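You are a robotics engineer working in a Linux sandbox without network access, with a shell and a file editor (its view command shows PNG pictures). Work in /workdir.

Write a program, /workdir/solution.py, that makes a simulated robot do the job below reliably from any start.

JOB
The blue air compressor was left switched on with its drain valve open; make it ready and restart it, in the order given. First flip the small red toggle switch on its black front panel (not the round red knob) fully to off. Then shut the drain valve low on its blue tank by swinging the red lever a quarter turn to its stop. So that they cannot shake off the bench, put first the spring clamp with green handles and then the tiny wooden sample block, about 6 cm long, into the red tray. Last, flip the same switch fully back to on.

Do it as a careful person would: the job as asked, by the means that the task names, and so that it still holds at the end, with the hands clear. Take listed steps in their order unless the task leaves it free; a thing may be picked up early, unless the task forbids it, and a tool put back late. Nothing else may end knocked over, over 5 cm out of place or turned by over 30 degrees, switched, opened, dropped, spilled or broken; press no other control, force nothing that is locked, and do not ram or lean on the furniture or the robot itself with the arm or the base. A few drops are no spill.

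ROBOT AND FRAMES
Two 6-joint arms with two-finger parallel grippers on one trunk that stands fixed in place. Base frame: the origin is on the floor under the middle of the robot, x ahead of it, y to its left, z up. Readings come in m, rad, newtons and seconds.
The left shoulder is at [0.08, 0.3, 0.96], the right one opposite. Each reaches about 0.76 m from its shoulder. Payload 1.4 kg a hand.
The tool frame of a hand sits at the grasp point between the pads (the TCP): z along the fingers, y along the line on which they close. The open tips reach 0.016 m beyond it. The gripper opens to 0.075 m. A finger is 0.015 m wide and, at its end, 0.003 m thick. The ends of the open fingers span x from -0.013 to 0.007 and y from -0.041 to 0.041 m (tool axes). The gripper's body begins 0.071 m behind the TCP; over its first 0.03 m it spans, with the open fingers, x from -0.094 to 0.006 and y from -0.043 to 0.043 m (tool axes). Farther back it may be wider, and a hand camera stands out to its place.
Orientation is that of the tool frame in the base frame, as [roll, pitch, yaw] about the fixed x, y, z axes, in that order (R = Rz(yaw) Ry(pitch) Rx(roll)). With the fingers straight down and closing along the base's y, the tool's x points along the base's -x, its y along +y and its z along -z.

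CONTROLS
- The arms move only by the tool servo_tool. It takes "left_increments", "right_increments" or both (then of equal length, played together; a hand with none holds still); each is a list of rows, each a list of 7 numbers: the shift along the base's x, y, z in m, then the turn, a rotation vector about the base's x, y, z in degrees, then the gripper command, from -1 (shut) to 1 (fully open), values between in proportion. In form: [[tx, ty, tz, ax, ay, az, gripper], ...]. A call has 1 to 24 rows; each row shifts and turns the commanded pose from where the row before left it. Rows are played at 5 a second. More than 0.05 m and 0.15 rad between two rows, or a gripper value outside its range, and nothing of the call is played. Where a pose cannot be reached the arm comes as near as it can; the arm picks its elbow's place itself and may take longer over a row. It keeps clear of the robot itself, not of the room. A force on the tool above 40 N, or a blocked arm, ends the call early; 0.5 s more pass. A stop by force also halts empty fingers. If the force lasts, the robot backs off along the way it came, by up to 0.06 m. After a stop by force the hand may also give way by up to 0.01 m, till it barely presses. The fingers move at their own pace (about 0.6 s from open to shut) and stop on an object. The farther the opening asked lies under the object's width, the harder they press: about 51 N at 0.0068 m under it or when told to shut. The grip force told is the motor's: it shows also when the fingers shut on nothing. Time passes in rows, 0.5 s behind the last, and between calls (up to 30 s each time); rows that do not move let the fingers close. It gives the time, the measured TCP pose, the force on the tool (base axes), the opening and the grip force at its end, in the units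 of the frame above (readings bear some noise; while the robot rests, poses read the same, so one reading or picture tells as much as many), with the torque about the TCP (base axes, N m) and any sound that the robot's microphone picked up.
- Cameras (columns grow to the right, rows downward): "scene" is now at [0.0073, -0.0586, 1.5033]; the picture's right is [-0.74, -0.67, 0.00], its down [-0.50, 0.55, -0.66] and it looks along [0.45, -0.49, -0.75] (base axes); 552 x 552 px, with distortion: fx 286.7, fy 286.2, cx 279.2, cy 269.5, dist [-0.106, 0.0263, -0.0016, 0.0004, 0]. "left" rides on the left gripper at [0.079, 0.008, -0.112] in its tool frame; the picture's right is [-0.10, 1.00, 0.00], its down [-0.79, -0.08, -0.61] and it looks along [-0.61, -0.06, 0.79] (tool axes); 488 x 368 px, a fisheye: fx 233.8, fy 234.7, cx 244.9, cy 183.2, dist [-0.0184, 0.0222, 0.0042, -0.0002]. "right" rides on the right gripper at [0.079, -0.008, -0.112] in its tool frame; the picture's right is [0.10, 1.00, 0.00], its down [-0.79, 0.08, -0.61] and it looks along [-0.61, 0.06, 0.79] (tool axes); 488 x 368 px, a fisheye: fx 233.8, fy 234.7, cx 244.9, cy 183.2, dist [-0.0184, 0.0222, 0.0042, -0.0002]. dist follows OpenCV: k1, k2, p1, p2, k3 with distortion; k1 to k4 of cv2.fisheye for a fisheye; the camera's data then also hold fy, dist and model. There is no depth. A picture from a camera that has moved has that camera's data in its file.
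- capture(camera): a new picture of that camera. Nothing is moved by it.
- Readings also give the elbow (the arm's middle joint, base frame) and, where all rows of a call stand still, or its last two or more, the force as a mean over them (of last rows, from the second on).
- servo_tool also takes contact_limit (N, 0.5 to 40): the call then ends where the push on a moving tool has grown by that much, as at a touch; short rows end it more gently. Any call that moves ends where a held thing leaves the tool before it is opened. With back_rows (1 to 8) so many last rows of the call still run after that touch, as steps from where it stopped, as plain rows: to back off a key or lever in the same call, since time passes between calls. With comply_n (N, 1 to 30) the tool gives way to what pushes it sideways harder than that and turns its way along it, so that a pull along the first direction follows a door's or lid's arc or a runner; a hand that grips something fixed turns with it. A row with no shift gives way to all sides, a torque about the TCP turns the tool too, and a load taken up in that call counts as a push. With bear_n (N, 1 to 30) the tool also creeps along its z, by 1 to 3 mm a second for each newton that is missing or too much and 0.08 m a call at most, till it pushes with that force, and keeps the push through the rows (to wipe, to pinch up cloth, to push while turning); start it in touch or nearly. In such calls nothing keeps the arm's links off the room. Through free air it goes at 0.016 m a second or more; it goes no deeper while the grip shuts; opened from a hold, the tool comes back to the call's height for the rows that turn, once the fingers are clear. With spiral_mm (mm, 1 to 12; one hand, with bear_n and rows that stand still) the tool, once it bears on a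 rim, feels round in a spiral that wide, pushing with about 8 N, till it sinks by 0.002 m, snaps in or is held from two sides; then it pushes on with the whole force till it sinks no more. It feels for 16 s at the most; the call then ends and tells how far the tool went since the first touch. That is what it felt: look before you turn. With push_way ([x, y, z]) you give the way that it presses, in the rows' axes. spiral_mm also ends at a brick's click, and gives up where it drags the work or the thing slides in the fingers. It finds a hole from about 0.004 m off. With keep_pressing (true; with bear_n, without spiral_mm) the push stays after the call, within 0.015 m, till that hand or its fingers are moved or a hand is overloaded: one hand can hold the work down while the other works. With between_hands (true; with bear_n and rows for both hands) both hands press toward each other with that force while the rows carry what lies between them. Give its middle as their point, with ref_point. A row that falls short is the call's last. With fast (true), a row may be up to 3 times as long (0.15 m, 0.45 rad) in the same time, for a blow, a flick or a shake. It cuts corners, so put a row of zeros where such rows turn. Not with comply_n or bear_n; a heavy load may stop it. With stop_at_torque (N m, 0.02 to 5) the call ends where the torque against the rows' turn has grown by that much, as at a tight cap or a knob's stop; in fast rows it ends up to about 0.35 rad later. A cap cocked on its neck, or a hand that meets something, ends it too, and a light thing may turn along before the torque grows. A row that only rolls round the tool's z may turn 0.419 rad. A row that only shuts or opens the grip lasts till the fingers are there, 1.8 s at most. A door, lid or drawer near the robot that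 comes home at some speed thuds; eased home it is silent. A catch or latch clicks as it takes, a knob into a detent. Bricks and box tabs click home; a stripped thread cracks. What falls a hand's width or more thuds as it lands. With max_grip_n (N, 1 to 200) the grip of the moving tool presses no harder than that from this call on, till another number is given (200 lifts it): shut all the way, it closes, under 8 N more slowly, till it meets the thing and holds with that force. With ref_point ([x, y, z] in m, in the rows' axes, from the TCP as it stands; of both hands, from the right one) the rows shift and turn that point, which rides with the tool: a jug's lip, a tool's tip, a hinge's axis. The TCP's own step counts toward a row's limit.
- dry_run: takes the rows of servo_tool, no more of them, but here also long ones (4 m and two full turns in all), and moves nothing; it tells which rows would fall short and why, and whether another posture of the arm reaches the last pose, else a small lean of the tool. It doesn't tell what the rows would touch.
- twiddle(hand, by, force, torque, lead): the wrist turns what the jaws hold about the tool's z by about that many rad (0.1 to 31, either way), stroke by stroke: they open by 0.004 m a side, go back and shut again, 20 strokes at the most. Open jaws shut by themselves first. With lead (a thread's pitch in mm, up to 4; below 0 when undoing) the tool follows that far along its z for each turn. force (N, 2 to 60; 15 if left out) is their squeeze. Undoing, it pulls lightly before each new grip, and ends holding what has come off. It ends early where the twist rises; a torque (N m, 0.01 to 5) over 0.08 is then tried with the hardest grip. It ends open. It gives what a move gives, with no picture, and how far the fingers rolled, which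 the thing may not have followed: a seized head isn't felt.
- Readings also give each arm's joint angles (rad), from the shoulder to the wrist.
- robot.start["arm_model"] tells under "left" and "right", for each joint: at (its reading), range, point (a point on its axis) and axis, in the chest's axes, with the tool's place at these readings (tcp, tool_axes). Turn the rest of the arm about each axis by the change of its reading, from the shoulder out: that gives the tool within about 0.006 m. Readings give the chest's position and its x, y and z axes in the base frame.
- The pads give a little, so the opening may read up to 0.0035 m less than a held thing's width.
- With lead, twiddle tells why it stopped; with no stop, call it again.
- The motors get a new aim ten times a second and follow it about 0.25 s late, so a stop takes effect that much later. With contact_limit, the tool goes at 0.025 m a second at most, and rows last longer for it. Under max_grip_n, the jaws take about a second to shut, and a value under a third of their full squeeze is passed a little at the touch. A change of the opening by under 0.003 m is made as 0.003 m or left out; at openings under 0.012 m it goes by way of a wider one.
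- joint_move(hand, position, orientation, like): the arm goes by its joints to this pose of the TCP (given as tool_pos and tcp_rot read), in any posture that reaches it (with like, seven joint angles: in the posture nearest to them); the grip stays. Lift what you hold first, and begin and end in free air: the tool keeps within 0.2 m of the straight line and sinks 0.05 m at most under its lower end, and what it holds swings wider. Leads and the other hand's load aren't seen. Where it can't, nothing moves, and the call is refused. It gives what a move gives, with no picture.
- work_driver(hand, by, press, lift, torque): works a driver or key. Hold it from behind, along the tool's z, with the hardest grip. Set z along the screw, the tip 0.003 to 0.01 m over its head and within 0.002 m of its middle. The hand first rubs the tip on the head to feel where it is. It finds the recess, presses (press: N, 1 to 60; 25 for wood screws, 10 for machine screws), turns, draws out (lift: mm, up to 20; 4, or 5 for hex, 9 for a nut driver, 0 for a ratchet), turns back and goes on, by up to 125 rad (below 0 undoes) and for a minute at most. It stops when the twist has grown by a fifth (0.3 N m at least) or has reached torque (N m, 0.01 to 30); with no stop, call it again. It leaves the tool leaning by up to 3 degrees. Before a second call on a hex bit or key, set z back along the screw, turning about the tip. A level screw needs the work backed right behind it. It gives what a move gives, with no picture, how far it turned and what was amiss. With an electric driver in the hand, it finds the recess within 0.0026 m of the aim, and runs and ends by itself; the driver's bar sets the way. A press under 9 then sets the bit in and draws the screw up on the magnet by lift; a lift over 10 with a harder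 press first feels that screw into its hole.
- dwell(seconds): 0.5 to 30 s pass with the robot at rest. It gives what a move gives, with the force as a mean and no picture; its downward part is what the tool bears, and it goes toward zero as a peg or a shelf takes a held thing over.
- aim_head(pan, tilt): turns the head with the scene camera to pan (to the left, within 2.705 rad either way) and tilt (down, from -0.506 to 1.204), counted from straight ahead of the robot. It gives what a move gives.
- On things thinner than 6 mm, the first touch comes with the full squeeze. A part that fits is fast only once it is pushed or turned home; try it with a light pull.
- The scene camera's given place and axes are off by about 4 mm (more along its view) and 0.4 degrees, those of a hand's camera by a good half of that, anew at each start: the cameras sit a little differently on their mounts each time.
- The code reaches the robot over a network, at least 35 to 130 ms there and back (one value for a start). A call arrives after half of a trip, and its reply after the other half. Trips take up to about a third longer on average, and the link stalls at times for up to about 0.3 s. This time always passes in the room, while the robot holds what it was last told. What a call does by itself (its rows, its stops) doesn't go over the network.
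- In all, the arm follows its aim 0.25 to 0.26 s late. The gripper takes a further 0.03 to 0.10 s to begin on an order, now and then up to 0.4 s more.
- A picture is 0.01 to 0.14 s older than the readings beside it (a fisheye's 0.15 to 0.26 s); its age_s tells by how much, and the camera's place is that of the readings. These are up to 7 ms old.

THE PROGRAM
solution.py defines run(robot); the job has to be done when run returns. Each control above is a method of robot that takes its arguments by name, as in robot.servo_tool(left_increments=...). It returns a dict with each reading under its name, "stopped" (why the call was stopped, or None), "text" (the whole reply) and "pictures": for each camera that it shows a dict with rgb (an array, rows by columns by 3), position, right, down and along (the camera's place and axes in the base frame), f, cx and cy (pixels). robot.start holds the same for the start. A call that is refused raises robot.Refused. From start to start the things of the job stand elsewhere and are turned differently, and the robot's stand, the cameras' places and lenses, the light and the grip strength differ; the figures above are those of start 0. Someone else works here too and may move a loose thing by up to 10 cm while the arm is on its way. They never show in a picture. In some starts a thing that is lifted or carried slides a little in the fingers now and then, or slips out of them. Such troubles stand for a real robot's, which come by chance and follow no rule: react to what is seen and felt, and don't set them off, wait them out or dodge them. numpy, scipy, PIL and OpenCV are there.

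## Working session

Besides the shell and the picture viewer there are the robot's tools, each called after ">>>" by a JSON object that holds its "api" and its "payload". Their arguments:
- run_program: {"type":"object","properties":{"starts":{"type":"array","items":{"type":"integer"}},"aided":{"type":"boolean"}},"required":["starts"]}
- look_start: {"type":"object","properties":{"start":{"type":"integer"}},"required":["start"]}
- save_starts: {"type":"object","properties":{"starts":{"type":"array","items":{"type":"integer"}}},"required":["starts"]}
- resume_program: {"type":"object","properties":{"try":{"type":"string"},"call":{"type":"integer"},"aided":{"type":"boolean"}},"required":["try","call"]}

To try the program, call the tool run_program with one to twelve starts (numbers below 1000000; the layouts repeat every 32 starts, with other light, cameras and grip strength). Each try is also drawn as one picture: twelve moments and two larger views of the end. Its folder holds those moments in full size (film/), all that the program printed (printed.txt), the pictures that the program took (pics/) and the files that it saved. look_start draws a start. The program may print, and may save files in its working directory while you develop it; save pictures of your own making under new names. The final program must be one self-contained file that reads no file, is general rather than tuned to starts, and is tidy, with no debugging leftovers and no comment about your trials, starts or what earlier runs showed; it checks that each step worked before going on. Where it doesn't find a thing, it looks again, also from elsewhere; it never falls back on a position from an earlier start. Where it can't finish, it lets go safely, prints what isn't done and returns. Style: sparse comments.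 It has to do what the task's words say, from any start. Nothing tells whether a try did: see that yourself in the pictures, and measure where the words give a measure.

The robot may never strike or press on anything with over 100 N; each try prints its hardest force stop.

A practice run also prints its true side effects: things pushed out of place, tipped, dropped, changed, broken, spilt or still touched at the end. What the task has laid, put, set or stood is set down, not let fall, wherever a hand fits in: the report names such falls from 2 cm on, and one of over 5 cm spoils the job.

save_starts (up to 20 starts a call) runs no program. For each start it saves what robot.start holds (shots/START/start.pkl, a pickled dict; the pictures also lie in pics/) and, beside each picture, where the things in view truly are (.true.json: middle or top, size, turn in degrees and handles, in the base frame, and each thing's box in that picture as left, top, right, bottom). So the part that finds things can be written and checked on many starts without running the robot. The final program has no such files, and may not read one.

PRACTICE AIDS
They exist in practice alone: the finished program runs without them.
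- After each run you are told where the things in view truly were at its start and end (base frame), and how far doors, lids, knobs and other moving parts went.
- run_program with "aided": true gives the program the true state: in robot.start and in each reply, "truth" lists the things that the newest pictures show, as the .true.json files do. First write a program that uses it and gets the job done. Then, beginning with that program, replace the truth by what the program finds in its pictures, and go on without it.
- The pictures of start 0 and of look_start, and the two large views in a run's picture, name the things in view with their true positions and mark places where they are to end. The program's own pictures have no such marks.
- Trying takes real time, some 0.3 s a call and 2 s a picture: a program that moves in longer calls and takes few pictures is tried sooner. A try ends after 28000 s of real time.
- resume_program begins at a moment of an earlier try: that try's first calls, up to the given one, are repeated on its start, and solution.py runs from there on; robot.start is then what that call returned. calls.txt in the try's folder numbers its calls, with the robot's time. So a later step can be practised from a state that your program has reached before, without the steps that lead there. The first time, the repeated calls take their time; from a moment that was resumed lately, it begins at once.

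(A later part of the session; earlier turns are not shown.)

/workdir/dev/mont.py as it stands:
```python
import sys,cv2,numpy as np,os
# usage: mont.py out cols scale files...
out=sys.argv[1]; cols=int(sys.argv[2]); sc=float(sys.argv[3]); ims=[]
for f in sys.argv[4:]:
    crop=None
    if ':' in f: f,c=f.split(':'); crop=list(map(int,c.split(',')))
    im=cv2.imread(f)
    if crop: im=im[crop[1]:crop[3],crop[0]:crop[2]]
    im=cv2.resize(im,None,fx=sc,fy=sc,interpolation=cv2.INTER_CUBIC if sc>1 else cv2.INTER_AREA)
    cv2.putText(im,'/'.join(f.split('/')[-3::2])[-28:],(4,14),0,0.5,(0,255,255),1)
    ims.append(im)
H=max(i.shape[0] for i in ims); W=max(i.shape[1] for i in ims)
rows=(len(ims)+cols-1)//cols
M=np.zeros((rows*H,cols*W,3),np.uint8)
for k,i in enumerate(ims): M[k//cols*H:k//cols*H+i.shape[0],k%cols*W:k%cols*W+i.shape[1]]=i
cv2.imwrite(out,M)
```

View /tmp/m2.png

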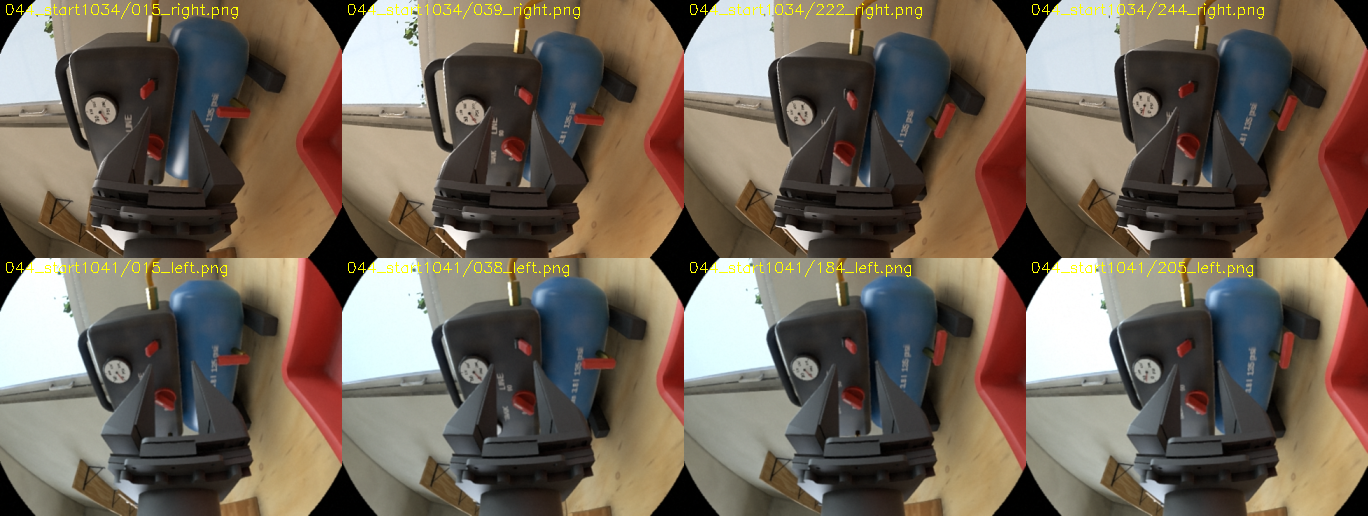

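>>> {"api": "run_program", "payload": {"starts": [1043,1044,1045,1046,1047,1048,1052,1053]}}

```text
start 1043: the program ran to its end; ended at 300 s after 173 calls; force stops 0; side effects: none; picture: runs/045_start1043/film.png
truly, at the start (base frame, m): compressor switch middle [0.681, -0.02, 1.064], turned to 24.0 degrees (shut -24.0, open 24.0); tank drain valve middle [0.687, 0.01, 0.951], turned to 90.0 degrees (shut 0.0, open 90.0); spring clamp middle [0.456, 0.108, 0.89], turned 47.0 degrees; reject tray middle [0.508, -0.145, 0.91], turned 90.0 degrees; oak sample middle [0.335, -0.146, 0.889], turned -42.0 degrees; newel block middle [0.48, 0.3, 0.924], turned -10.0 degrees; nailer trigger middle [0.444, -0.415, 0.906], slid to -0.0 (shut 0.0, open 0.006); brad nailer middle [0.487, -0.395, 0.906], turned 90.0 degrees; nailer safety nose middle [0.39, -0.292, 0.906], slid to -0.0 (shut 0.0, open 0.006); vise jaw middle [0.27, 0.6, 0.955], slid to 0.0493 (shut 0.0, open 0.1); spring clamp handle middle [0.491, 0.087, 0.89], turned to -0.0 degrees (shut 0.0, open 38.0); vise screw middle [0.201, 0.568, 0.888], turned to 3547.5 degrees (shut 0.0, open 7200.0); nailer magazine middle [0.51, -0.301, 0.904], slid to 0.0 (shut 0.0, open 0.11); niche back middle [0.38, -0.75, 0.886], turned -93.0 degrees; hinges drawer middle [0.514, 0.393, 0.761], slid to 0.0 (shut 0.0, open 0.328); safety valve ring middle [0.675, 0.17, 1.058], slid to -0.0 (shut 0.0, open 0.008)
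truly, at the end (base frame, m): compressor switch middle [0.681, -0.02, 1.064], turned to 24.0 degrees (shut -24.0, open 24.0); tank drain valve middle [0.687, -0.009, 0.931], turned to -0.0 degrees (shut 0.0, open 90.0); spring clamp middle [0.511, -0.153, 0.894], turned 76.0 degrees; reject tray middle [0.508, -0.145, 0.91], turned 90.0 degrees; oak sample middle [0.479, -0.088, 0.893], turned 105.0 degrees; vise jaw middle [0.27, 0.6, 0.955], slid to 0.0493 (shut 0.0, open 0.1); nailer trigger middle [0.444, -0.415, 0.906], slid to -0.0 (shut 0.0, open 0.006); brad nailer middle [0.487, -0.395, 0.906], turned 90.0 degrees; nailer safety nose middle [0.39, -0.292, 0.906], slid to -0.0 (shut 0.0, open 0.006); vise screw middle [0.201, 0.568, 0.888], turned to 3547.5 degrees (shut 0.0, open 7200.0); newel block middle [0.48, 0.3, 0.924], turned -10.0 degrees; nailer magazine middle [0.51, -0.301, 0.904], slid to 0.0 (shut 0.0, open 0.11); nailer magazine catch middle [0.575, -0.286, 0.906], turned to -0.0 degrees (shut 0.0, open 14.0); niche back middle [0.38, -0.75, 0.886], turned -93.0 degrees; staple gun lever middle [0.581, -0.804, 1.004], turned to -0.0 degrees (shut 0.0, open 24.0)
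truly, parts that move: compressor switch turns from -24 (shut) to 24 (open) degrees: 24 at the start, -24 to 24 on the way, 24 at the end; tank drain valve turns from 0 (shut) to 90 (open) degrees: 90 at the start, -0 to 90 on the way, -0 at the end; nailer trigger slides from 0 (shut) to 6 (open) mm: -0 at the start, -0 to -0 on the way, -0 at the end; nailer safety nose slides from 0 (shut) to 6 (open) mm: -0 at the start, -0 to -0 on the way, -0 at the end; vise jaw slides from 0 (shut) to 100 (open) mm: 49.3 at the start, 49.3 to 49.3 on the way, 49.3 at the end; spring clamp handle turns from 0 (shut) to 38 (open) degrees: -0 at the start, -0 to -0 on the way, -0 at the end; vise screw turns from 0 (shut) to 7200 (open) degrees: 3547.5 at the start, 3547.5 to 3547.5 on the way, 3547.5 at the end; nailer magazine slides from 0 (shut) to 110 (open) mm: 0 at the start, 0 to 0 on the way, 0 at the end
Done: switch off
Done: drain valve shut
Done: clamp into the tray
Done: block into the tray
Done: switch on

start 1044: the program ran to its end; ended at 314 s after 185 calls; force stops 0; side effects: none; picture: runs/045_start1044/film.png
truly, at the start (base frame, m): compressor switch middle [0.731, 0.13, 1.064], turned to 24.0 degrees (shut -24.0, open 24.0); tank drain valve middle [0.737, 0.16, 0.951], turned to 90.0 degrees (shut 0.0, open 90.0); spring clamp middle [0.366, 0.176, 0.89], turned -102.0 degrees; reject tray middle [0.558, 0.005, 0.91], turned 90.0 degrees; oak sample middle [0.416, 0.046, 0.889], turned -142.0 degrees; nailer trigger middle [0.494, -0.265, 0.906], slid to -0.0 (shut 0.0, open 0.006); brad nailer middle [0.537, -0.245, 0.906], turned 90.0 degrees; spring clamp handle middle [0.326, 0.175, 0.89], turned to -0.0 degrees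 (shut 0.0, open 38.0); nailer safety nose middle [0.44, -0.142, 0.906], slid to -0.0 (shut 0.0, open 0.006); newel block middle [0.53, 0.45, 0.924], turned -10.0 degrees; nailer magazine middle [0.56, -0.151, 0.904], slid to 0.0 (shut 0.0, open 0.11); niche back middle [0.43, -0.6, 0.886], turned -93.0 degrees; hinges drawer middle [0.564, 0.543, 0.761], slid to 0.0 (shut 0.0, open 0.328); nailer magazine catch middle [0.625, -0.136, 0.906], turned to -0.0 degrees (shut 0.0, open 14.0); pulls drawer middle [0.564, -0.073, 0.761], slid to 0.0 (shut 0.0, open 0.328)
truly, at the end (base frame, m): compressor switch middle [0.731, 0.13, 1.064], turned to 24.0 degrees (shut -24.0, open 24.0); tank drain valve middle [0.738, 0.14, 0.931], turned to -0.0 degrees (shut 0.0, open 90.0); spring clamp middle [0.601, 0.018, 0.894], turned -76.0 degrees; reject tray middle [0.558, 0.005, 0.91], turned 90.0 degrees; oak sample middle [0.52, -0.049, 0.893], turned 180.0 degrees; vise jaw middle [0.32, 0.75, 0.955], slid to 0.0493 (shut 0.0, open 0.1); vise screw middle [0.251, 0.718, 0.888], turned to 3547.5 degrees (shut 0.0, open 7200.0); brad nailer middle [0.537, -0.245, 0.906], turned 90.0 degrees; nailer trigger middle [0.494, -0.265, 0.906], slid to -0.0 (shut 0.0, open 0.006); niche back middle [0.43, -0.6, 0.886], turned -93.0 degrees; staple gun lever middle [0.631, -0.654, 1.004], turned to -0.0 degrees (shut 0.0, open 24.0); newel block middle [0.53, 0.45, 0.924], turned -10.0 degrees; nailer safety nose middle [0.44, -0.142, 0.906], slid to -0.0 (shut 0.0, open 0.006); nailer magazine middle [0.56, -0.151, 0.904], slid to 0.0 (shut 0.0, open 0.11); staple gun middle [0.63, -0.658, 0.927], turned -100.0 degrees
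truly, parts that move: compressor switch turns from -24 (shut) to 24 (open) degrees: 24 at the start, -24 to 24 on the way, 24 at the end; tank drain valve turns from 0 (shut) to 90 (open) degrees: 90 at the start, -0 to 90 on the way, -0 at the end; nailer trigger slides from 0 (shut) to 6 (open) mm: -0 at the start, -0 to -0 on the way, -0 at the end; spring clamp handle turns from 0 (shut) to 38 (open) degrees: -0 at the start, -0 to -0 on the way, -0 at the end; nailer safety nose slides from 0 (shut) to 6 (open) mm: -0 at the start, -0 to -0 on the way, -0 at the end; nailer magazine slides from 0 (shut) to 110 (open) mm: 0 at the start, 0 to 0 on the way, 0 at the end; hinges drawer slides from 0 (shut) to 328 (open) mm: 0 at the start, 0 to 0 on the way, 0 at the end; nailer magazine catch turns from 0 (shut) to 14 (open) degrees: -0 at the start, -0 to -0 on the way, -0 at the end
Done: switch off
Done: drain valve shut
Done: clamp into the tray
Trying again: the block is out of reach
Done: block into the tray
Done: switch on

start 1045: the program ran to its end; ended at 407 s after 236 calls; force stops 0; side effects: none; picture: runs/045_start1045/film.png
truly, at the start (base frame, m): compressor switch middle [0.681, -0.02, 1.064], turned to 24.0 degrees (shut -24.0, open 24.0); tank drain valve middle [0.687, 0.01, 0.951], turned to 90.0 degrees (shut 0.0, open 90.0); spring clamp middle [0.489, 0.123, 0.89], turned 151.0 degrees; reject tray middle [0.508, -0.145, 0.91], turned 90.0 degrees; oak sample middle [0.353, -0.149, 0.889], turned -166.0 degrees; newel block middle [0.48, 0.3, 0.924], turned -10.0 degrees; nailer trigger middle [0.444, -0.415, 0.906], slid to -0.0 (shut 0.0, open 0.006); brad nailer middle [0.487, -0.395, 0.906], turned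 90.0 degrees; spring clamp handle middle [0.501, 0.161, 0.89], turned to -0.0 degrees (shut 0.0, open 38.0); nailer safety nose middle [0.39, -0.292, 0.906], slid to -0.0 (shut 0.0, open 0.006); nailer magazine middle [0.51, -0.301, 0.904], slid to 0.0 (shut 0.0, open 0.11); niche back middle [0.38, -0.75, 0.886], turned -93.0 degrees; vise jaw middle [0.27, 0.6, 0.955], slid to 0.0493 (shut 0.0, open 0.1); vise screw middle [0.201, 0.568, 0.888], turned to 3547.5 degrees (shut 0.0, open 7200.0); hinges drawer middle [0.514, 0.393, 0.761], slid to 0.0 (shut 0.0, open 0.328); safety valve ring middle [0.675, 0.17, 1.058], slid to -0.0 (shut 0.0, open 0.008)
truly, at the end (base frame, m): compressor switch middle [0.681, -0.02, 1.064], turned to 24.0 degrees (shut -24.0, open 24.0); tank drain valve middle [0.687, -0.009, 0.931], turned to -0.0 degrees (shut 0.0, open 90.0); spring clamp middle [0.514, -0.151, 0.894], turned -122.0 degrees; reject tray middle [0.503, -0.142, 0.91], turned 90.0 degrees; oak sample middle [0.534, -0.214, 0.893], turned -91.0 degrees; vise jaw middle [0.27, 0.6, 0.955], slid to 0.0493 (shut 0.0, open 0.1); nailer trigger middle [0.444, -0.415, 0.906], slid to -0.0 (shut 0.0, open 0.006); brad nailer middle [0.487, -0.395, 0.906], turned 90.0 degrees; vise screw middle [0.201, 0.568, 0.888], turned to 3547.5 degrees (shut 0.0, open 7200.0); nailer safety nose middle [0.39, -0.292, 0.906], slid to -0.0 (shut 0.0, open 0.006); newel block middle [0.48, 0.3, 0.924], turned -10.0 degrees; nailer magazine middle [0.51, -0.301, 0.904], slid to 0.0 (shut 0.0, open 0.11); nailer magazine catch middle [0.575, -0.286, 0.906], turned to -0.0 degrees (shut 0.0, open 14.0); niche back middle [0.38, -0.75, 0.886], turned -93.0 degrees; staple gun lever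 middle [0.581, -0.804, 1.004], turned to -0.0 degrees (shut 0.0, open 24.0)
truly, parts that move: compressor switch turns from -24 (shut) to 24 (open) degrees: 24 at the start, -24 to 24 on the way, 24 at the end; tank drain valve turns from 0 (shut) to 90 (open) degrees: 90 at the start, -0 to 90 on the way, -0 at the end; nailer trigger slides from 0 (shut) to 6 (open) mm: -0 at the start, -0 to -0 on the way, -0 at the end; spring clamp handle turns from 0 (shut) to 38 (open) degrees: -0 at the start, -0 to -0 on the way, -0 at the end; nailer safety nose slides from 0 (shut) to 6 (open) mm: -0 at the start, -0 to -0 on the way, -0 at the end; nailer magazine slides from 0 (shut) to 110 (open) mm: 0 at the start, 0 to 0 on the way, 0 at the end; vise jaw slides from 0 (shut) to 100 (open) mm: 49.3 at the start, 49.3 to 49.3 on the way, 49.3 at the end; vise screw turns from 0 (shut) to 7200 (open) degrees: 3547.5 at the start, 3547.5 to 3547.5 on the way, 3547.5 at the end
Done: switch off
Done: drain valve shut
Done: clamp into the tray
Done: block into the tray
Done: switch on

start 1046: the program ran to its end; ended at 379 s after 220 calls; force stops 0; side effects: none; picture: runs/045_start1046/film.png
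truly, at the start (base frame, m): compressor switch middle [0.731, 0.03, 1.064], turned to 24.0 degrees (shut -24.0, open 24.0); tank drain valve middle [0.737, 0.06, 0.951], turned to 90.0 degrees (shut 0.0, open 90.0); spring clamp middle [0.47, 0.172, 0.89], turned 70.0 degrees; reject tray middle [0.558, -0.095, 0.91], turned 90.0 degrees; oak sample middle [0.411, 0.042, 0.889], turned -19.0 degrees; nailer safety nose middle [0.44, -0.242, 0.906], slid to -0.0 (shut 0.0, open 0.006); brad nailer middle [0.537, -0.345, 0.906], turned 90.0 degrees; newel block middle [0.53, 0.35, 0.924], turned -10.0 degrees; spring clamp handle middle [0.51, 0.167, 0.89], turned to -0.0 degrees (shut 0.0, open 38.0); nailer magazine middle [0.56, -0.251, 0.904], slid to 0.0 (shut 0.0, open 0.11); pulls drawer middle [0.564, -0.173, 0.761], slid to 0.0 (shut 0.0, open 0.328); hinges drawer middle [0.564, 0.443, 0.761], slid to 0.0 (shut 0.0, open 0.328); nailer magazine catch middle [0.625, -0.236, 0.906], turned to -0.0 degrees (shut 0.0, open 14.0); niche back middle [0.43, -0.7, 0.886], turned -93.0 degrees
truly, at the end (base frame, m): compressor switch middle [0.731, 0.03, 1.064], turned to 24.0 degrees (shut -24.0, open 24.0); tank drain valve middle [0.738, 0.04, 0.931], turned to -0.0 degrees (shut 0.0, open 90.0); spring clamp middle [0.548, -0.096, 0.894], turned -105.0 degrees; reject tray middle [0.558, -0.095, 0.91], turned 90.0 degrees; oak sample middle [0.586, -0.159, 0.893], turned 0.0 degrees; vise jaw middle [0.32, 0.65, 0.955], slid to 0.0493 (shut 0.0, open 0.1); vise screw middle [0.251, 0.618, 0.888], turned to 3547.5 degrees (shut 0.0, open 7200.0); nailer trigger middle [0.494, -0.365, 0.906], slid to -0.0 (shut 0.0, open 0.006); brad nailer middle [0.537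, -0.345, 0.906], turned 90.0 degrees; nailer safety nose middle [0.44, -0.242, 0.906], slid to -0.0 (shut 0.0, open 0.006); newel block middle [0.53, 0.35, 0.924], turned -10.0 degrees; niche back middle [0.43, -0.7, 0.886], turned -93.0 degrees; nailer magazine middle [0.56, -0.251, 0.904], slid to 0.0 (shut 0.0, open 0.11); staple gun lever middle [0.631, -0.754, 1.004], turned to -0.0 degrees (shut 0.0, open 24.0); nailer magazine catch middle [0.625, -0.236, 0.906], turned to -0.0 degrees (shut 0.0, open 14.0)
truly, parts that move: compressor switch turns from -24 (shut) to 24 (open) degrees: 24 at the start, -24 to 24 on the way, 24 at the end; tank drain valve turns from 0 (shut) to 90 (open) degrees: 90 at the start, -0 to 90 on the way, -0 at the end; nailer safety nose slides from 0 (shut) to 6 (open) mm: -0 at the start, -0 to -0 on the way, -0 at the end; spring clamp handle turns from 0 (shut) to 38 (open) degrees: -0 at the start, -0 to -0 on the way, -0 at the end; nailer magazine slides from 0 (shut) to 110 (open) mm: 0 at the start, 0 to 0 on the way, 0 at the end; pulls drawer slides from 0 (shut) to 328 (open) mm: 0 at the start, 0 to 0 on the way, 0 at the end; hinges drawer slides from 0 (shut) to 328 (open) mm: 0 at the start, 0 to 0 on the way, 0 at the end; nailer magazine catch turns from 0 (shut) to 14 (open) degrees: -0 at the start, -0 to -0 on the way, -0 at the end
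Done: switch off
Done: drain valve shut
Done: clamp into the tray
Done: block into the tray
Done: switch on

start 1047: the program ran to its end; ended at 409 s after 259 calls; force stops 0; side effects: none; picture: runs/045_start1047/film.png
truly, at the start (base frame, m): compressor switch middle [0.731, -0.07, 1.064], turned to 24.0 degrees (shut -24.0, open 24.0); tank drain valve middle [0.737, -0.04, 0.951], turned to 90.0 degrees (shut 0.0, open 90.0); spring clamp middle [0.539, 0.054, 0.89], turned -118.0 degrees; reject tray middle [0.558, -0.195, 0.91], turned 90.0 degrees; oak sample middle [0.387, 0.019, 0.889], turned -122.0 degrees; vise screw middle [0.251, 0.518, 0.888], turned to 3547.5 degrees (shut 0.0, open 7200.0); newel block middle [0.53, 0.25, 0.924], turned -10.0 degrees; brad nailer middle [0.537, -0.445, 0.906], turned 90.0 degrees; nailer magazine middle [0.56, -0.351, 0.904], slid to 0.0 (shut 0.0, open 0.11); vise jaw middle [0.32, 0.55, 0.955], slid to 0.0493 (shut 0.0, open 0.1); pulls drawer middle [0.564, -0.273, 0.761], slid to 0.0 (shut 0.0, open 0.328); hinges drawer middle [0.564, 0.343, 0.761], slid to 0.0 (shut 0.0, open 0.328); spring clamp handle middle [0.5, 0.064, 0.89], turned to -0.0 degrees (shut 0.0, open 38.0)
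truly, at the end (base frame, m): compressor switch middle [0.731, -0.07, 1.064], turned to 24.0 degrees (shut -24.0, open 24.0); tank drain valve middle [0.738, -0.06, 0.931], turned to -0.0 degrees (shut 0.0, open 90.0); spring clamp middle [0.587, -0.183, 0.894], turned -76.0 degrees; reject tray middle [0.558, -0.195, 0.91], turned 90.0 degrees; oak sample middle [0.514, -0.245, 0.893], turned -90.0 degrees; vise jaw middle [0.32, 0.55, 0.955], slid to 0.0493 (shut 0.0, open 0.1); vise screw middle [0.251, 0.518, 0.888], turned to 3547.5 degrees (shut 0.0, open 7200.0); nailer trigger middle [0.494, -0.465, 0.906], slid to -0.0 (shut 0.0, open 0.006); brad nailer middle [0.537, -0.445, 0.906], turned 90.0 degrees; nailer safety nose middle [0.44, -0.342, 0.906], slid to -0.0 (shut 0.0, open 0.006); newel block middle [0.53, 0.25, 0.924], turned -10.0 degrees; nailer magazine middle [0.56, -0.351, 0.904], slid to 0.0 (shut 0.0, open 0.11); niche back middle [0.43, -0.8, 0.886], turned -93.0 degrees; nailer magazine catch middle [0.625, -0.336, 0.906], turned to -0.0 degrees (shut 0.0, open 14.0)
truly, parts that move: compressor switch turns from -24 (shut) to 24 (open) degrees: 24 at the start, -24 to 24 on the way, 24 at the end; tank drain valve turns from 0 (shut) to 90 (open) degrees: 90 at the start, -0 to 90 on the way, -0 at the end; vise screw turns from 0 (shut) to 7200 (open) degrees: 3547.5 at the start, 3547.5 to 3547.5 on the way, 3547.5 at the end; nailer magazine slides from 0 (shut) to 110 (open) mm: 0 at the start, 0 to 0 on the way, 0 at the end; vise jaw slides from 0 (shut) to 100 (open) mm: 49.3 at the start, 49.3 to 49.3 on the way, 49.3 at the end; pulls drawer slides from 0 (shut) to 328 (open) mm: 0 at the start, 0 to 0 on the way, 0 at the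 end; hinges drawer slides from 0 (shut) to 328 (open) mm: 0 at the start, 0 to 0 on the way, 0 at the end; spring clamp handle turns from 0 (shut) to 38 (open) degrees: -0 at the start, -0 to -0 on the way, -0 at the end
Done: switch off
Done: drain valve shut
Done: clamp into the tray
Done: block into the tray
Done: switch on

start 1048: the program ran to its end; ended at 912 s after 294 calls; force stops 0; side effects: pinch clamp on the floor; picture: runs/045_start1048/film.png
truly, at the start (base frame, m): compressor switch middle [0.731, -0.07, 1.064], turned to 24.0 degrees (shut -24.0, open 24.0); tank drain valve middle [0.737, -0.04, 0.951], turned to 90.0 degrees (shut 0.0, open 90.0); spring clamp middle [0.447, 0.057, 0.89], turned 43.0 degrees; reject tray middle [0.558, -0.195, 0.91], turned 90.0 degrees; oak sample middle [0.418, -0.096, 0.889], turned 26.0 degrees; vise screw middle [0.251, 0.518, 0.888], turned to 3547.5 degrees (shut 0.0, open 7200.0); newel block middle [0.53, 0.25, 0.924], turned -10.0 degrees; vise jaw middle [0.32, 0.55, 0.955], slid to 0.0493 (shut 0.0, open 0.1); brad nailer middle [0.537, -0.445, 0.906], turned 90.0 degrees; nailer magazine middle [0.56, -0.351, 0.904], slid to 0.0 (shut 0.0, open 0.11); pulls drawer middle [0.564, -0.273, 0.761], slid to 0.0 (shut 0.0, open 0.328); hinges drawer middle [0.564, 0.343, 0.761], slid to 0.0 (shut 0.0, open 0.328); spring clamp handle middle [0.48, 0.034, 0.89], turned to -0.0 degrees (shut 0.0, open 38.0)
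truly, at the end (base frame, m): compressor switch middle [0.731, -0.07, 1.052], turned to -24.0 degrees (shut -24.0, open 24.0); tank drain valve middle [0.738, -0.06, 0.931], turned to -0.0 degrees (shut 0.0, open 90.0); reject tray middle [0.558, -0.195, 0.91], turned 90.0 degrees; oak sample middle [0.418, -0.096, 0.889], turned 26.0 degrees; vise screw middle [0.251, 0.518, 0.888], turned to 3547.5 degrees (shut 0.0, open 7200.0); nailer trigger middle [0.494, -0.465, 0.906], slid to -0.0 (shut 0.0, open 0.006); brad nailer middle [0.537, -0.445, 0.906], turned 90.0 degrees; nailer safety nose middle [0.44, -0.342, 0.906], slid to -0.0 (shut 0.0, open 0.006); newel block middle [0.53, 0.25, 0.924], turned -10.0 degrees; nailer magazine middle [0.56, -0.35, 0.904], slid to 0.0 (shut 0.0, open 0.11); niche back middle [0.43, -0.8, 0.886], turned -93.0 degrees; nailer magazine catch middle [0.625, -0.336, 0.906], turned to -0.0 degrees (shut 0.0, open 14.0)
truly, parts that move: compressor switch turns from -24 (shut) to 24 (open) degrees: 24 at the start, -24 to 24 on the way, -24 at the end; tank drain valve turns from 0 (shut) to 90 (open) degrees: 90 at the start, -0 to 90 on the way, -0 at the end; vise screw turns from 0 (shut) to 7200 (open) degrees: 3547.5 at the start, 3547.5 to 3547.5 on the way, 3547.5 at the end; vise jaw slides from 0 (shut) to 100 (open) mm: 49.3 at the start, 49.3 to 49.3 on the way, 49.3 at the end; nailer magazine slides from 0 (shut) to 110 (open) mm: 0 at the start, 0 to 0 on the way, 0 at the end; pulls drawer slides from 0 (shut) to 328 (open) mm: 0 at the start, 0 to 0 on the way, 0 at the end; hinges drawer slides from 0 (shut) to 328 (open) mm: 0 at the start, 0 to 0 on the way, 0 at the end; spring clamp handle turns from 0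 (shut) to 38 (open) degrees: -0 at the start, -0 to -0 on the way, -0 at the end
Done: switch off
Done: drain valve shut
Trouble: the right arm was stopped on its way
Trouble: the clamp was not found
Trouble: the clamp was not found
Trouble: the clamp was not found
Not done: clamp into the tray, block into the tray, switch on

start 1052: the program ran to its end; ended at 410 s after 249 calls; force stops 0; side effects: none; picture: runs/045_start1052/film.png
truly, at the start (base frame, m): compressor switch middle [0.731, 0.03, 1.064], turned to 24.0 degrees (shut -24.0, open 24.0); tank drain valve middle [0.737, 0.06, 0.951], turned to 90.0 degrees (shut 0.0, open 90.0); spring clamp middle [0.556, 0.155, 0.89], turned -62.0 degrees; reject tray middle [0.558, -0.095, 0.91], turned 90.0 degrees; oak sample middle [0.37, -0.037, 0.889], turned -44.0 degrees; nailer safety nose middle [0.44, -0.242, 0.906], slid to -0.0 (shut 0.0, open 0.006); nailer trigger middle [0.494, -0.365, 0.906], slid to -0.0 (shut 0.0, open 0.006); brad nailer middle [0.537, -0.345, 0.906], turned 90.0 degrees; newel block middle [0.53, 0.35, 0.924], turned -10.0 degrees; nailer magazine middle [0.56, -0.251, 0.904], slid to 0.0 (shut 0.0, open 0.11); spring clamp handle middle [0.525, 0.129, 0.89], turned to -0.0 degrees (shut 0.0, open 38.0); pulls drawer middle [0.564, -0.173, 0.761], slid to 0.0 (shut 0.0, open 0.328); hinges drawer middle [0.564, 0.443, 0.761], slid to 0.0 (shut 0.0, open 0.328); nailer magazine catch middle [0.625, -0.236, 0.906], turned to -0.0 degrees (shut 0.0, open 14.0); niche back middle [0.43, -0.7, 0.886], turned -93.0 degrees
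truly, at the end (base frame, m): compressor switch middle [0.731, 0.03, 1.064], turned to 24.0 degrees (shut -24.0, open 24.0); tank drain valve middle [0.738, 0.04, 0.931], turned to -0.0 degrees (shut 0.0, open 90.0); spring clamp middle [0.61, -0.097, 0.894], turned -90.0 degrees; reject tray middle [0.558, -0.095, 0.91], turned 90.0 degrees; oak sample middle [0.521, -0.139, 0.893], turned -90.0 degrees; vise jaw middle [0.32, 0.65, 0.955], slid to 0.0493 (shut 0.0, open 0.1); vise screw middle [0.251, 0.618, 0.888], turned to 3547.5 degrees (shut 0.0, open 7200.0); nailer trigger middle [0.494, -0.365, 0.906], slid to -0.0 (shut 0.0, open 0.006); brad nailer middle [0.537, -0.345, 0.906], turned 90.0 degrees; nailer safety nose middle [0.44, -0.242, 0.906], slid to -0.0 (shut 0.0, open 0.006); niche back middle [0.43, -0.7, 0.886], turned -93.0 degrees; newel block middle [0.53, 0.35, 0.924], turned -10.0 degrees; nailer magazine middle [0.56, -0.251, 0.904], slid to 0.0 (shut 0.0, open 0.11); staple gun lever middle [0.631, -0.754, 1.004], turned to -0.0 degrees (shut 0.0, open 24.0); nailer magazine catch middle [0.625, -0.236, 0.906], turned to -0.0 degrees (shut 0.0, open 14.0)
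truly, parts that move: compressor switch turns from -24 (shut) to 24 (open) degrees: 24 at the start, -24 to 24 on the way, 24 at the end; tank drain valve turns from 0 (shut) to 90 (open) degrees: 90 at the start, -0 to 90 on the way, -0 at the end; nailer safety nose slides from 0 (shut) to 6 (open) mm: -0 at the start, -0 to -0 on the way, -0 at the end; nailer trigger slides from 0 (shut) to 6 (open) mm: -0 at the start, -0 to -0 on the way, -0 at the end; nailer magazine slides from 0 (shut) to 110 (open) mm: 0 at the start, 0 to 0 on the way, 0 at the end; spring clamp handle turns from 0 (shut) to 38 (open) degrees: -0 at the start, -0 to -0 on the way, -0 at the end; pulls drawer slides from 0 (shut) to 328 (open) mm: 0 at the start, 0 to 0 on the way, 0 at the end; hinges drawer slides from 0 (shut) to 328 (open) mm: 0 at the start, 0 to 0 on the way, 0 at the end
Done: switch off
Done: drain valve shut
Done: clamp into the tray
Done: block into the tray
Done: switch on

start 1053: the program ran to its end; ended at 376 s after 224 calls; force stops 0; side effects: none; picture: runs/045_start1053/film.png
truly, at the start (base frame, m): compressor switch middle [0.731, 0.13, 1.064], turned to 24.0 degrees (shut -24.0, open 24.0); tank drain valve middle [0.737, 0.16, 0.951], turned to 90.0 degrees (shut 0.0, open 90.0); spring clamp middle [0.545, 0.279, 0.89], turned 81.0 degrees; reject tray middle [0.558, 0.005, 0.91], turned 90.0 degrees; oak sample middle [0.36, 0.147, 0.889], turned 70.0 degrees; nailer trigger middle [0.494, -0.265, 0.906], slid to -0.0 (shut 0.0, open 0.006); brad nailer middle [0.537, -0.245, 0.906], turned 90.0 degrees; nailer safety nose middle [0.44, -0.142, 0.906], slid to -0.0 (shut 0.0, open 0.006); newel block middle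 [0.53, 0.45, 0.924], turned -10.0 degrees; spring clamp handle middle [0.586, 0.281, 0.89], turned to -0.0 degrees (shut 0.0, open 38.0); nailer magazine middle [0.56, -0.151, 0.904], slid to 0.0 (shut 0.0, open 0.11); niche back middle [0.43, -0.6, 0.886], turned -93.0 degrees; nailer magazine catch middle [0.625, -0.136, 0.906], turned to -0.0 degrees (shut 0.0, open 14.0); pulls drawer middle [0.564, -0.073, 0.761], slid to 0.0 (shut 0.0, open 0.328); hinges drawer middle [0.564, 0.543, 0.761], slid to 0.0 (shut 0.0, open 0.328)
truly, at the end (base frame, m): compressor switch middle [0.731, 0.13, 1.064], turned to 24.0 degrees (shut -24.0, open 24.0); tank drain valve middle [0.738, 0.14, 0.931], turned to -0.0 degrees (shut 0.0, open 90.0); spring clamp middle [0.543, 0.018, 0.894], turned 88.0 degrees; reject tray middle [0.558, 0.005, 0.91], turned 90.0 degrees; oak sample middle [0.509, 0.052, 0.893], turned 90.0 degrees; vise jaw middle [0.32, 0.75, 0.955], slid to 0.0493 (shut 0.0, open 0.1); vise screw middle [0.251, 0.718, 0.888], turned to 3547.5 degrees (shut 0.0, open 7200.0); niche back middle [0.43, -0.6, 0.886], turned -93.0 degrees; staple gun lever middle [0.631, -0.654, 1.004], turned to -0.0 degrees (shut 0.0, open 24.0); brad nailer middle [0.537, -0.245, 0.906], turned 90.0 degrees; nailer trigger middle [0.494, -0.265, 0.906], slid to -0.0 (shut 0.0, open 0.006); newel block middle [0.53, 0.45, 0.924], turned -10.0 degrees; staple gun middle [0.63, -0.658, 0.927], turned -100.0 degrees
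truly, parts that move: compressor switch turns from -24 (shut) to 24 (open) degrees: 24 at the start, -24 to 24 on the way, 24 at the end; tank drain valve turns from 0 (shut) to 90 (open) degrees: 90 at the start, -0 to 90 on the way, -0 at the end; nailer trigger slides from 0 (shut) to 6 (open) mm: -0 at the start, -0 to -0 on the way, -0 at the end; nailer safety nose slides from 0 (shut) to 6 (open) mm: -0 at the start, -0 to -0 on the way, -0 at the end; spring clamp handle turns from 0 (shut) to 38 (open) degrees: -0 at the start, -0 to -0 on the way, -0 at the end; nailer magazine slides from 0 (shut) to 110 (open) mm: 0 at the start, 0 to 0 on the way, 0 at the end; nailer magazine catch turns from 0 (shut) to 14 (open) degrees: -0 at the start, -0 to -0 on the way, -0 at the end; pulls drawer slides from 0 (shut) to 328 (open) mm: 0 at the start, 0 to 0 on the way, 0 at the end
Done: switch off
Done: drain valve shut
Trying again: the fingers missed the clamp
Done: clamp into the tray
Done: block into the tray
Done: switch on
```

```bash
cd /workdir; d=runs/045_start1048; cat $d/calls.txt | awk '{printf "%s:%s:%s ", $1,$2,substr($4,1,5)} END{print ""}' | fold -w 220 | head -16; ls $d/pics | grep png | tr '\n' ' '; ls $d/film
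```

```text
1:3.4:servo 2:6.9:servo 3:10.7:servo 4:14.5:servo 5:15.6:aim_h 6:16.8:dwell 7:16.9:captu 8:20.1:servo 9:21.4:aim_h 10:22.5:dwell 11:22.6:captu 12:36.7:servo 13:40.4:servo 14:41.5:dwell 15:41.6:captu 16:42.8:servo 17:43.9
:dwell 18:44.0:captu 19:45.3:servo 20:46.4:servo 21:48.6:servo 22:49.6:servo 23:50.7:servo 24:51.7:servo 25:52.8:servo 26:54.0:servo 27:55.0:servo 28:56.1:servo 29:57.2:servo 30:58.1:servo 31:59.1:servo 32:60.5:servo 33:
62.1:servo 34:63.1:servo 35:65.5:servo 36:67.0:servo 37:68.1:dwell 38:68.2:captu 39:73.1:servo 40:76.5:servo 41:80.5:servo 42:84.1:servo 43:85.2:dwell 44:85.3:captu 45:86.8:servo 46:87.9:dwell 47:88.0:captu 48:90.5:servo
 49:95.2:servo 50:98.9:servo 51:102.7:servo 52:106.1:servo 53:107.2:dwell 54:107.3:captu 55:108.5:servo 56:109.5:servo 57:110.7:dwell 58:110.8:captu 59:112.0:servo 60:113.1:servo 61:114.1:servo 62:116.9:servo 63:117.9:se
rvo 64:119.5:servo 65:120.5:servo 66:121.5:servo 67:122.5:servo 68:123.5:servo 69:124.5:servo 70:125.5:servo 71:128.1:servo 72:129.7:servo 73:130.8:dwell 74:130.9:captu 75:133.3:servo 76:134.4:dwell 77:134.5:captu 78:135
.8:servo 79:136.9:dwell 80:137.0:captu 81:138.2:servo 82:139.3:servo 83:141.5:servo 84:142.5:servo 85:144.1:servo 86:145.1:servo 87:146.1:servo 88:147.1:servo 89:147.9:servo 90:149.8:servo 91:152.4:servo 92:153.8:servo 9
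3:154.9:dwell 94:155.1:captu 95:157.7:servo 96:158.8:dwell 97:158.9:captu 98:160.2:servo 99:161.3:dwell 100:161.4:captu 101:162.8:servo 102:163.8:servo 103:166.0:servo 104:167.0:servo 105:168.1:servo 106:169.9:servo 107:
171.1:servo 108:172.1:servo 109:173.2:servo 110:174.0:servo 111:175.8:servo 112:178.2:servo 113:179.7:servo 114:180.8:dwell 115:180.9:captu 116:183.0:servo 117:184.1:dwell 118:184.2:captu 119:185.6:servo 120:186.7:dwell 
121:186.8:captu 122:188.0:servo 123:189.1:servo 124:191.3:servo 125:192.4:servo 126:193.9:servo 127:194.9:servo 128:196.0:servo 129:196.9:servo 130:198.8:servo 131:201.4:servo 132:202.6:servo 133:203.8:dwell 134:203.9:ca
ptu 135:208.0:servo 136:211.6:servo 137:212.7:aim_h 138:213.8:dwell 139:213.9:captu 140:228.9:servo 141:230.1:dwell 142:230.2:captu 143:232.9:servo 144:233.9:servo 145:234.9:servo 146:236.0:dwell 147:236.1:captu 148:244.
6:servo 149:245.7:dwell 150:245.8:captu 151:251.7:servo 152:255.1:servo 153:258.1:servo 154:259.2:dwell 155:259.4:captu 156:266.8:servo 157:267.9:aim_h 158:269.0:dwell 159:269.1:captu 160:276.9:aim_h 161:278.0:dwell 162:
278.1:captu 163:286.5:aim_h 164:287.6:dwell 165:287.7:captu 166:295.9:servo 167:296.8:joint 168:298.5:servo 169:299.8:aim_h 170:300.9:dwell 171:301.1:captu 172:303.8:aim_h 173:304.9:dwell 174:305.0:captu 175:312.7:aim_h 
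176:313.8:dwell 177:313.9:captu 178:322.0:aim_h 179:323.1:dwell 180:323.2:captu 181:330.9:aim_h 182:332.0:dwell 183:332.1:captu 184:338.8:joint 185:343.4:servo 186:344.5:dwell 187:344.6:captu 188:351.0:servo 189:356.4:se
rvo 190:357.5:dwell 191:357.6:captu 192:364.7:servo 193:369.9:servo 194:371.0:dwell 195:371.1:captu 196:376.5:servo 197:377.6:dwell 198:377.7:captu 199:383.1:servo 200:386.3:servo 201:391.9:servo 202:393.0:dwell 203:393.
1:captu 204:400.6:servo 205:406.0:servo 206:407.1:dwell 207:407.2:captu 208:414.0:servo 209:419.6:servo 210:420.7:dwell 211:420.8:captu 212:428.1:servo 213:429.5:aim_h 214:430.6:dwell 215:430.7:captu 216:433.2:aim_h 217:
434.3:dwell 218:434.4:captu 219:457.8:aim_h 220:458.9:dwell 221:459.0:captu 222:482.4:aim_h 223:483.5:dwell 224:483.6:captu 225:506.4:aim_h 226:507.6:dwell 227:507.7:captu 228:535.4:servo 229:536.5:dwell 230:536.6:captu 
000_left.png 000_right.png 000_scene.png 009_scene.png 014_scene.png 019_left.png 023_left.png 047_left.png 055_right.png 059_right.png 068_left.png 073_left.png 092_left.png 095_left.png 098_left.png 115_left.png 118_left.png 121_left.png 138_left.png 142_left.png 145_left.png 159_left.png 165_scene.png 169_right.png 174_right.png 178_right.png 184_left.png 188_scene.png 191_scene.png 194_scene.png 200_scene.png 203_scene.png 206_scene.png 209_scene.png 212_scene.png 216_left.png 221_right.png 226_left.png 229_left.png 235_right.png 239_left.png 244_right.png 248_scene.png 251_scene.png 255_scene.png 259_scene.png 262_scene.png 266_right.png 269_right.png 272_right.png 277_left.png 280_left.png 286_right.png 290_left.png 295_scene.png 298_scene.png 301_scene.png 304_scene.png 307_scene.png 310_right.png 314_right.png 317_right.png 321_left.png 325_left.png 330_right.png 335_left.png 00_0s.png
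01_49s.png
02_87s.png
03_146s.png
04_229s.png
05_301s.png
06_414s.png
07_484s.png
08_578s.png
09_665s.png
10_745s.png
11_912s.png
```

View /workdir/runs/045_start1048/film.png

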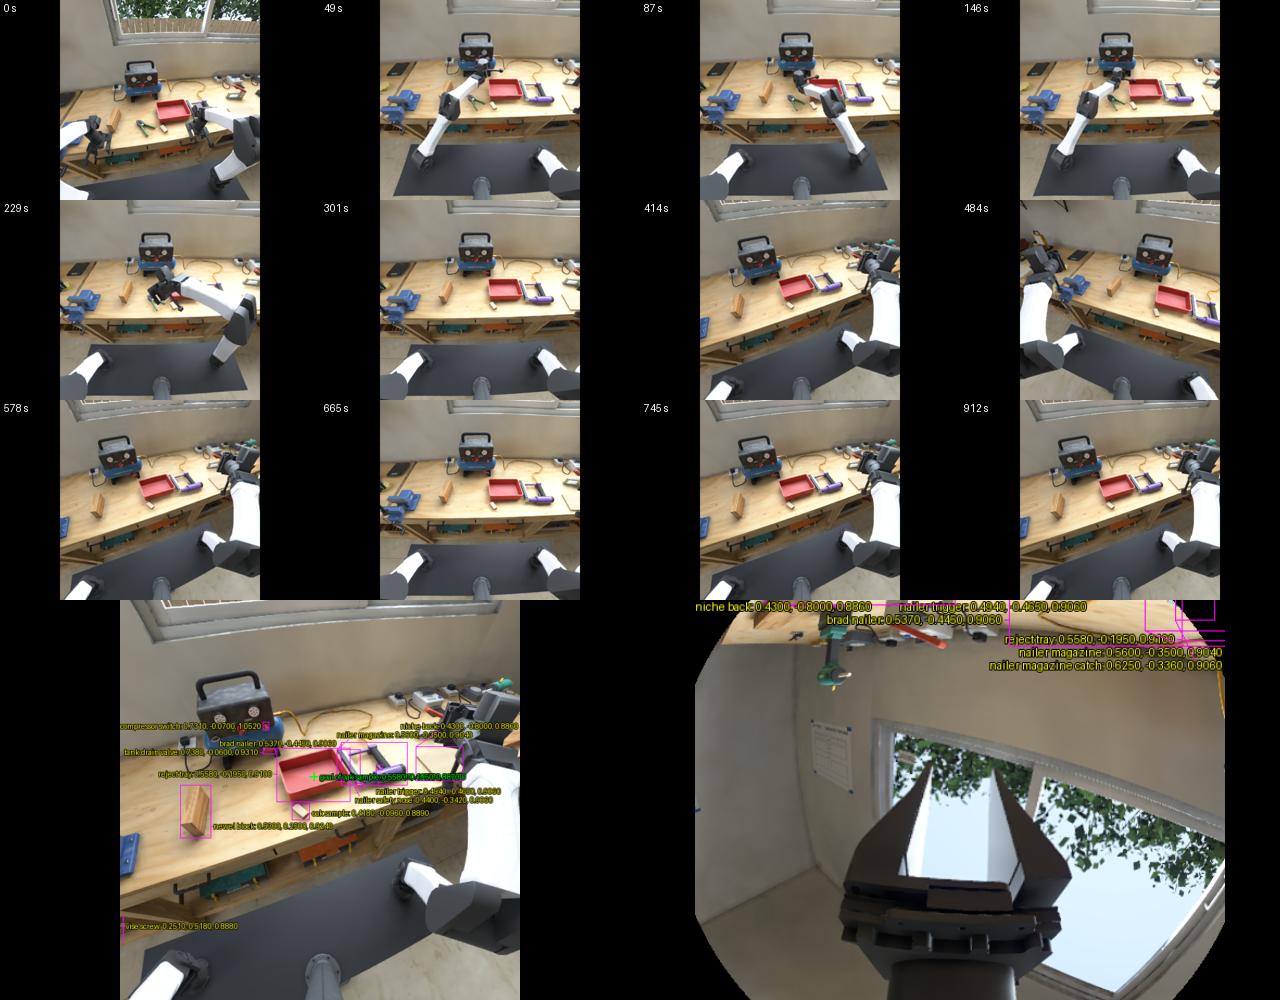

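```bash
cd /workdir && d=runs/045_start1048/pics; python dev/mont.py /tmp/m3.png 4 0.72 $d/{165_scene,169_right,174_right,178_right,184_left,188_scene,191_scene,194_scene}.png
```

```text
(no output)
```

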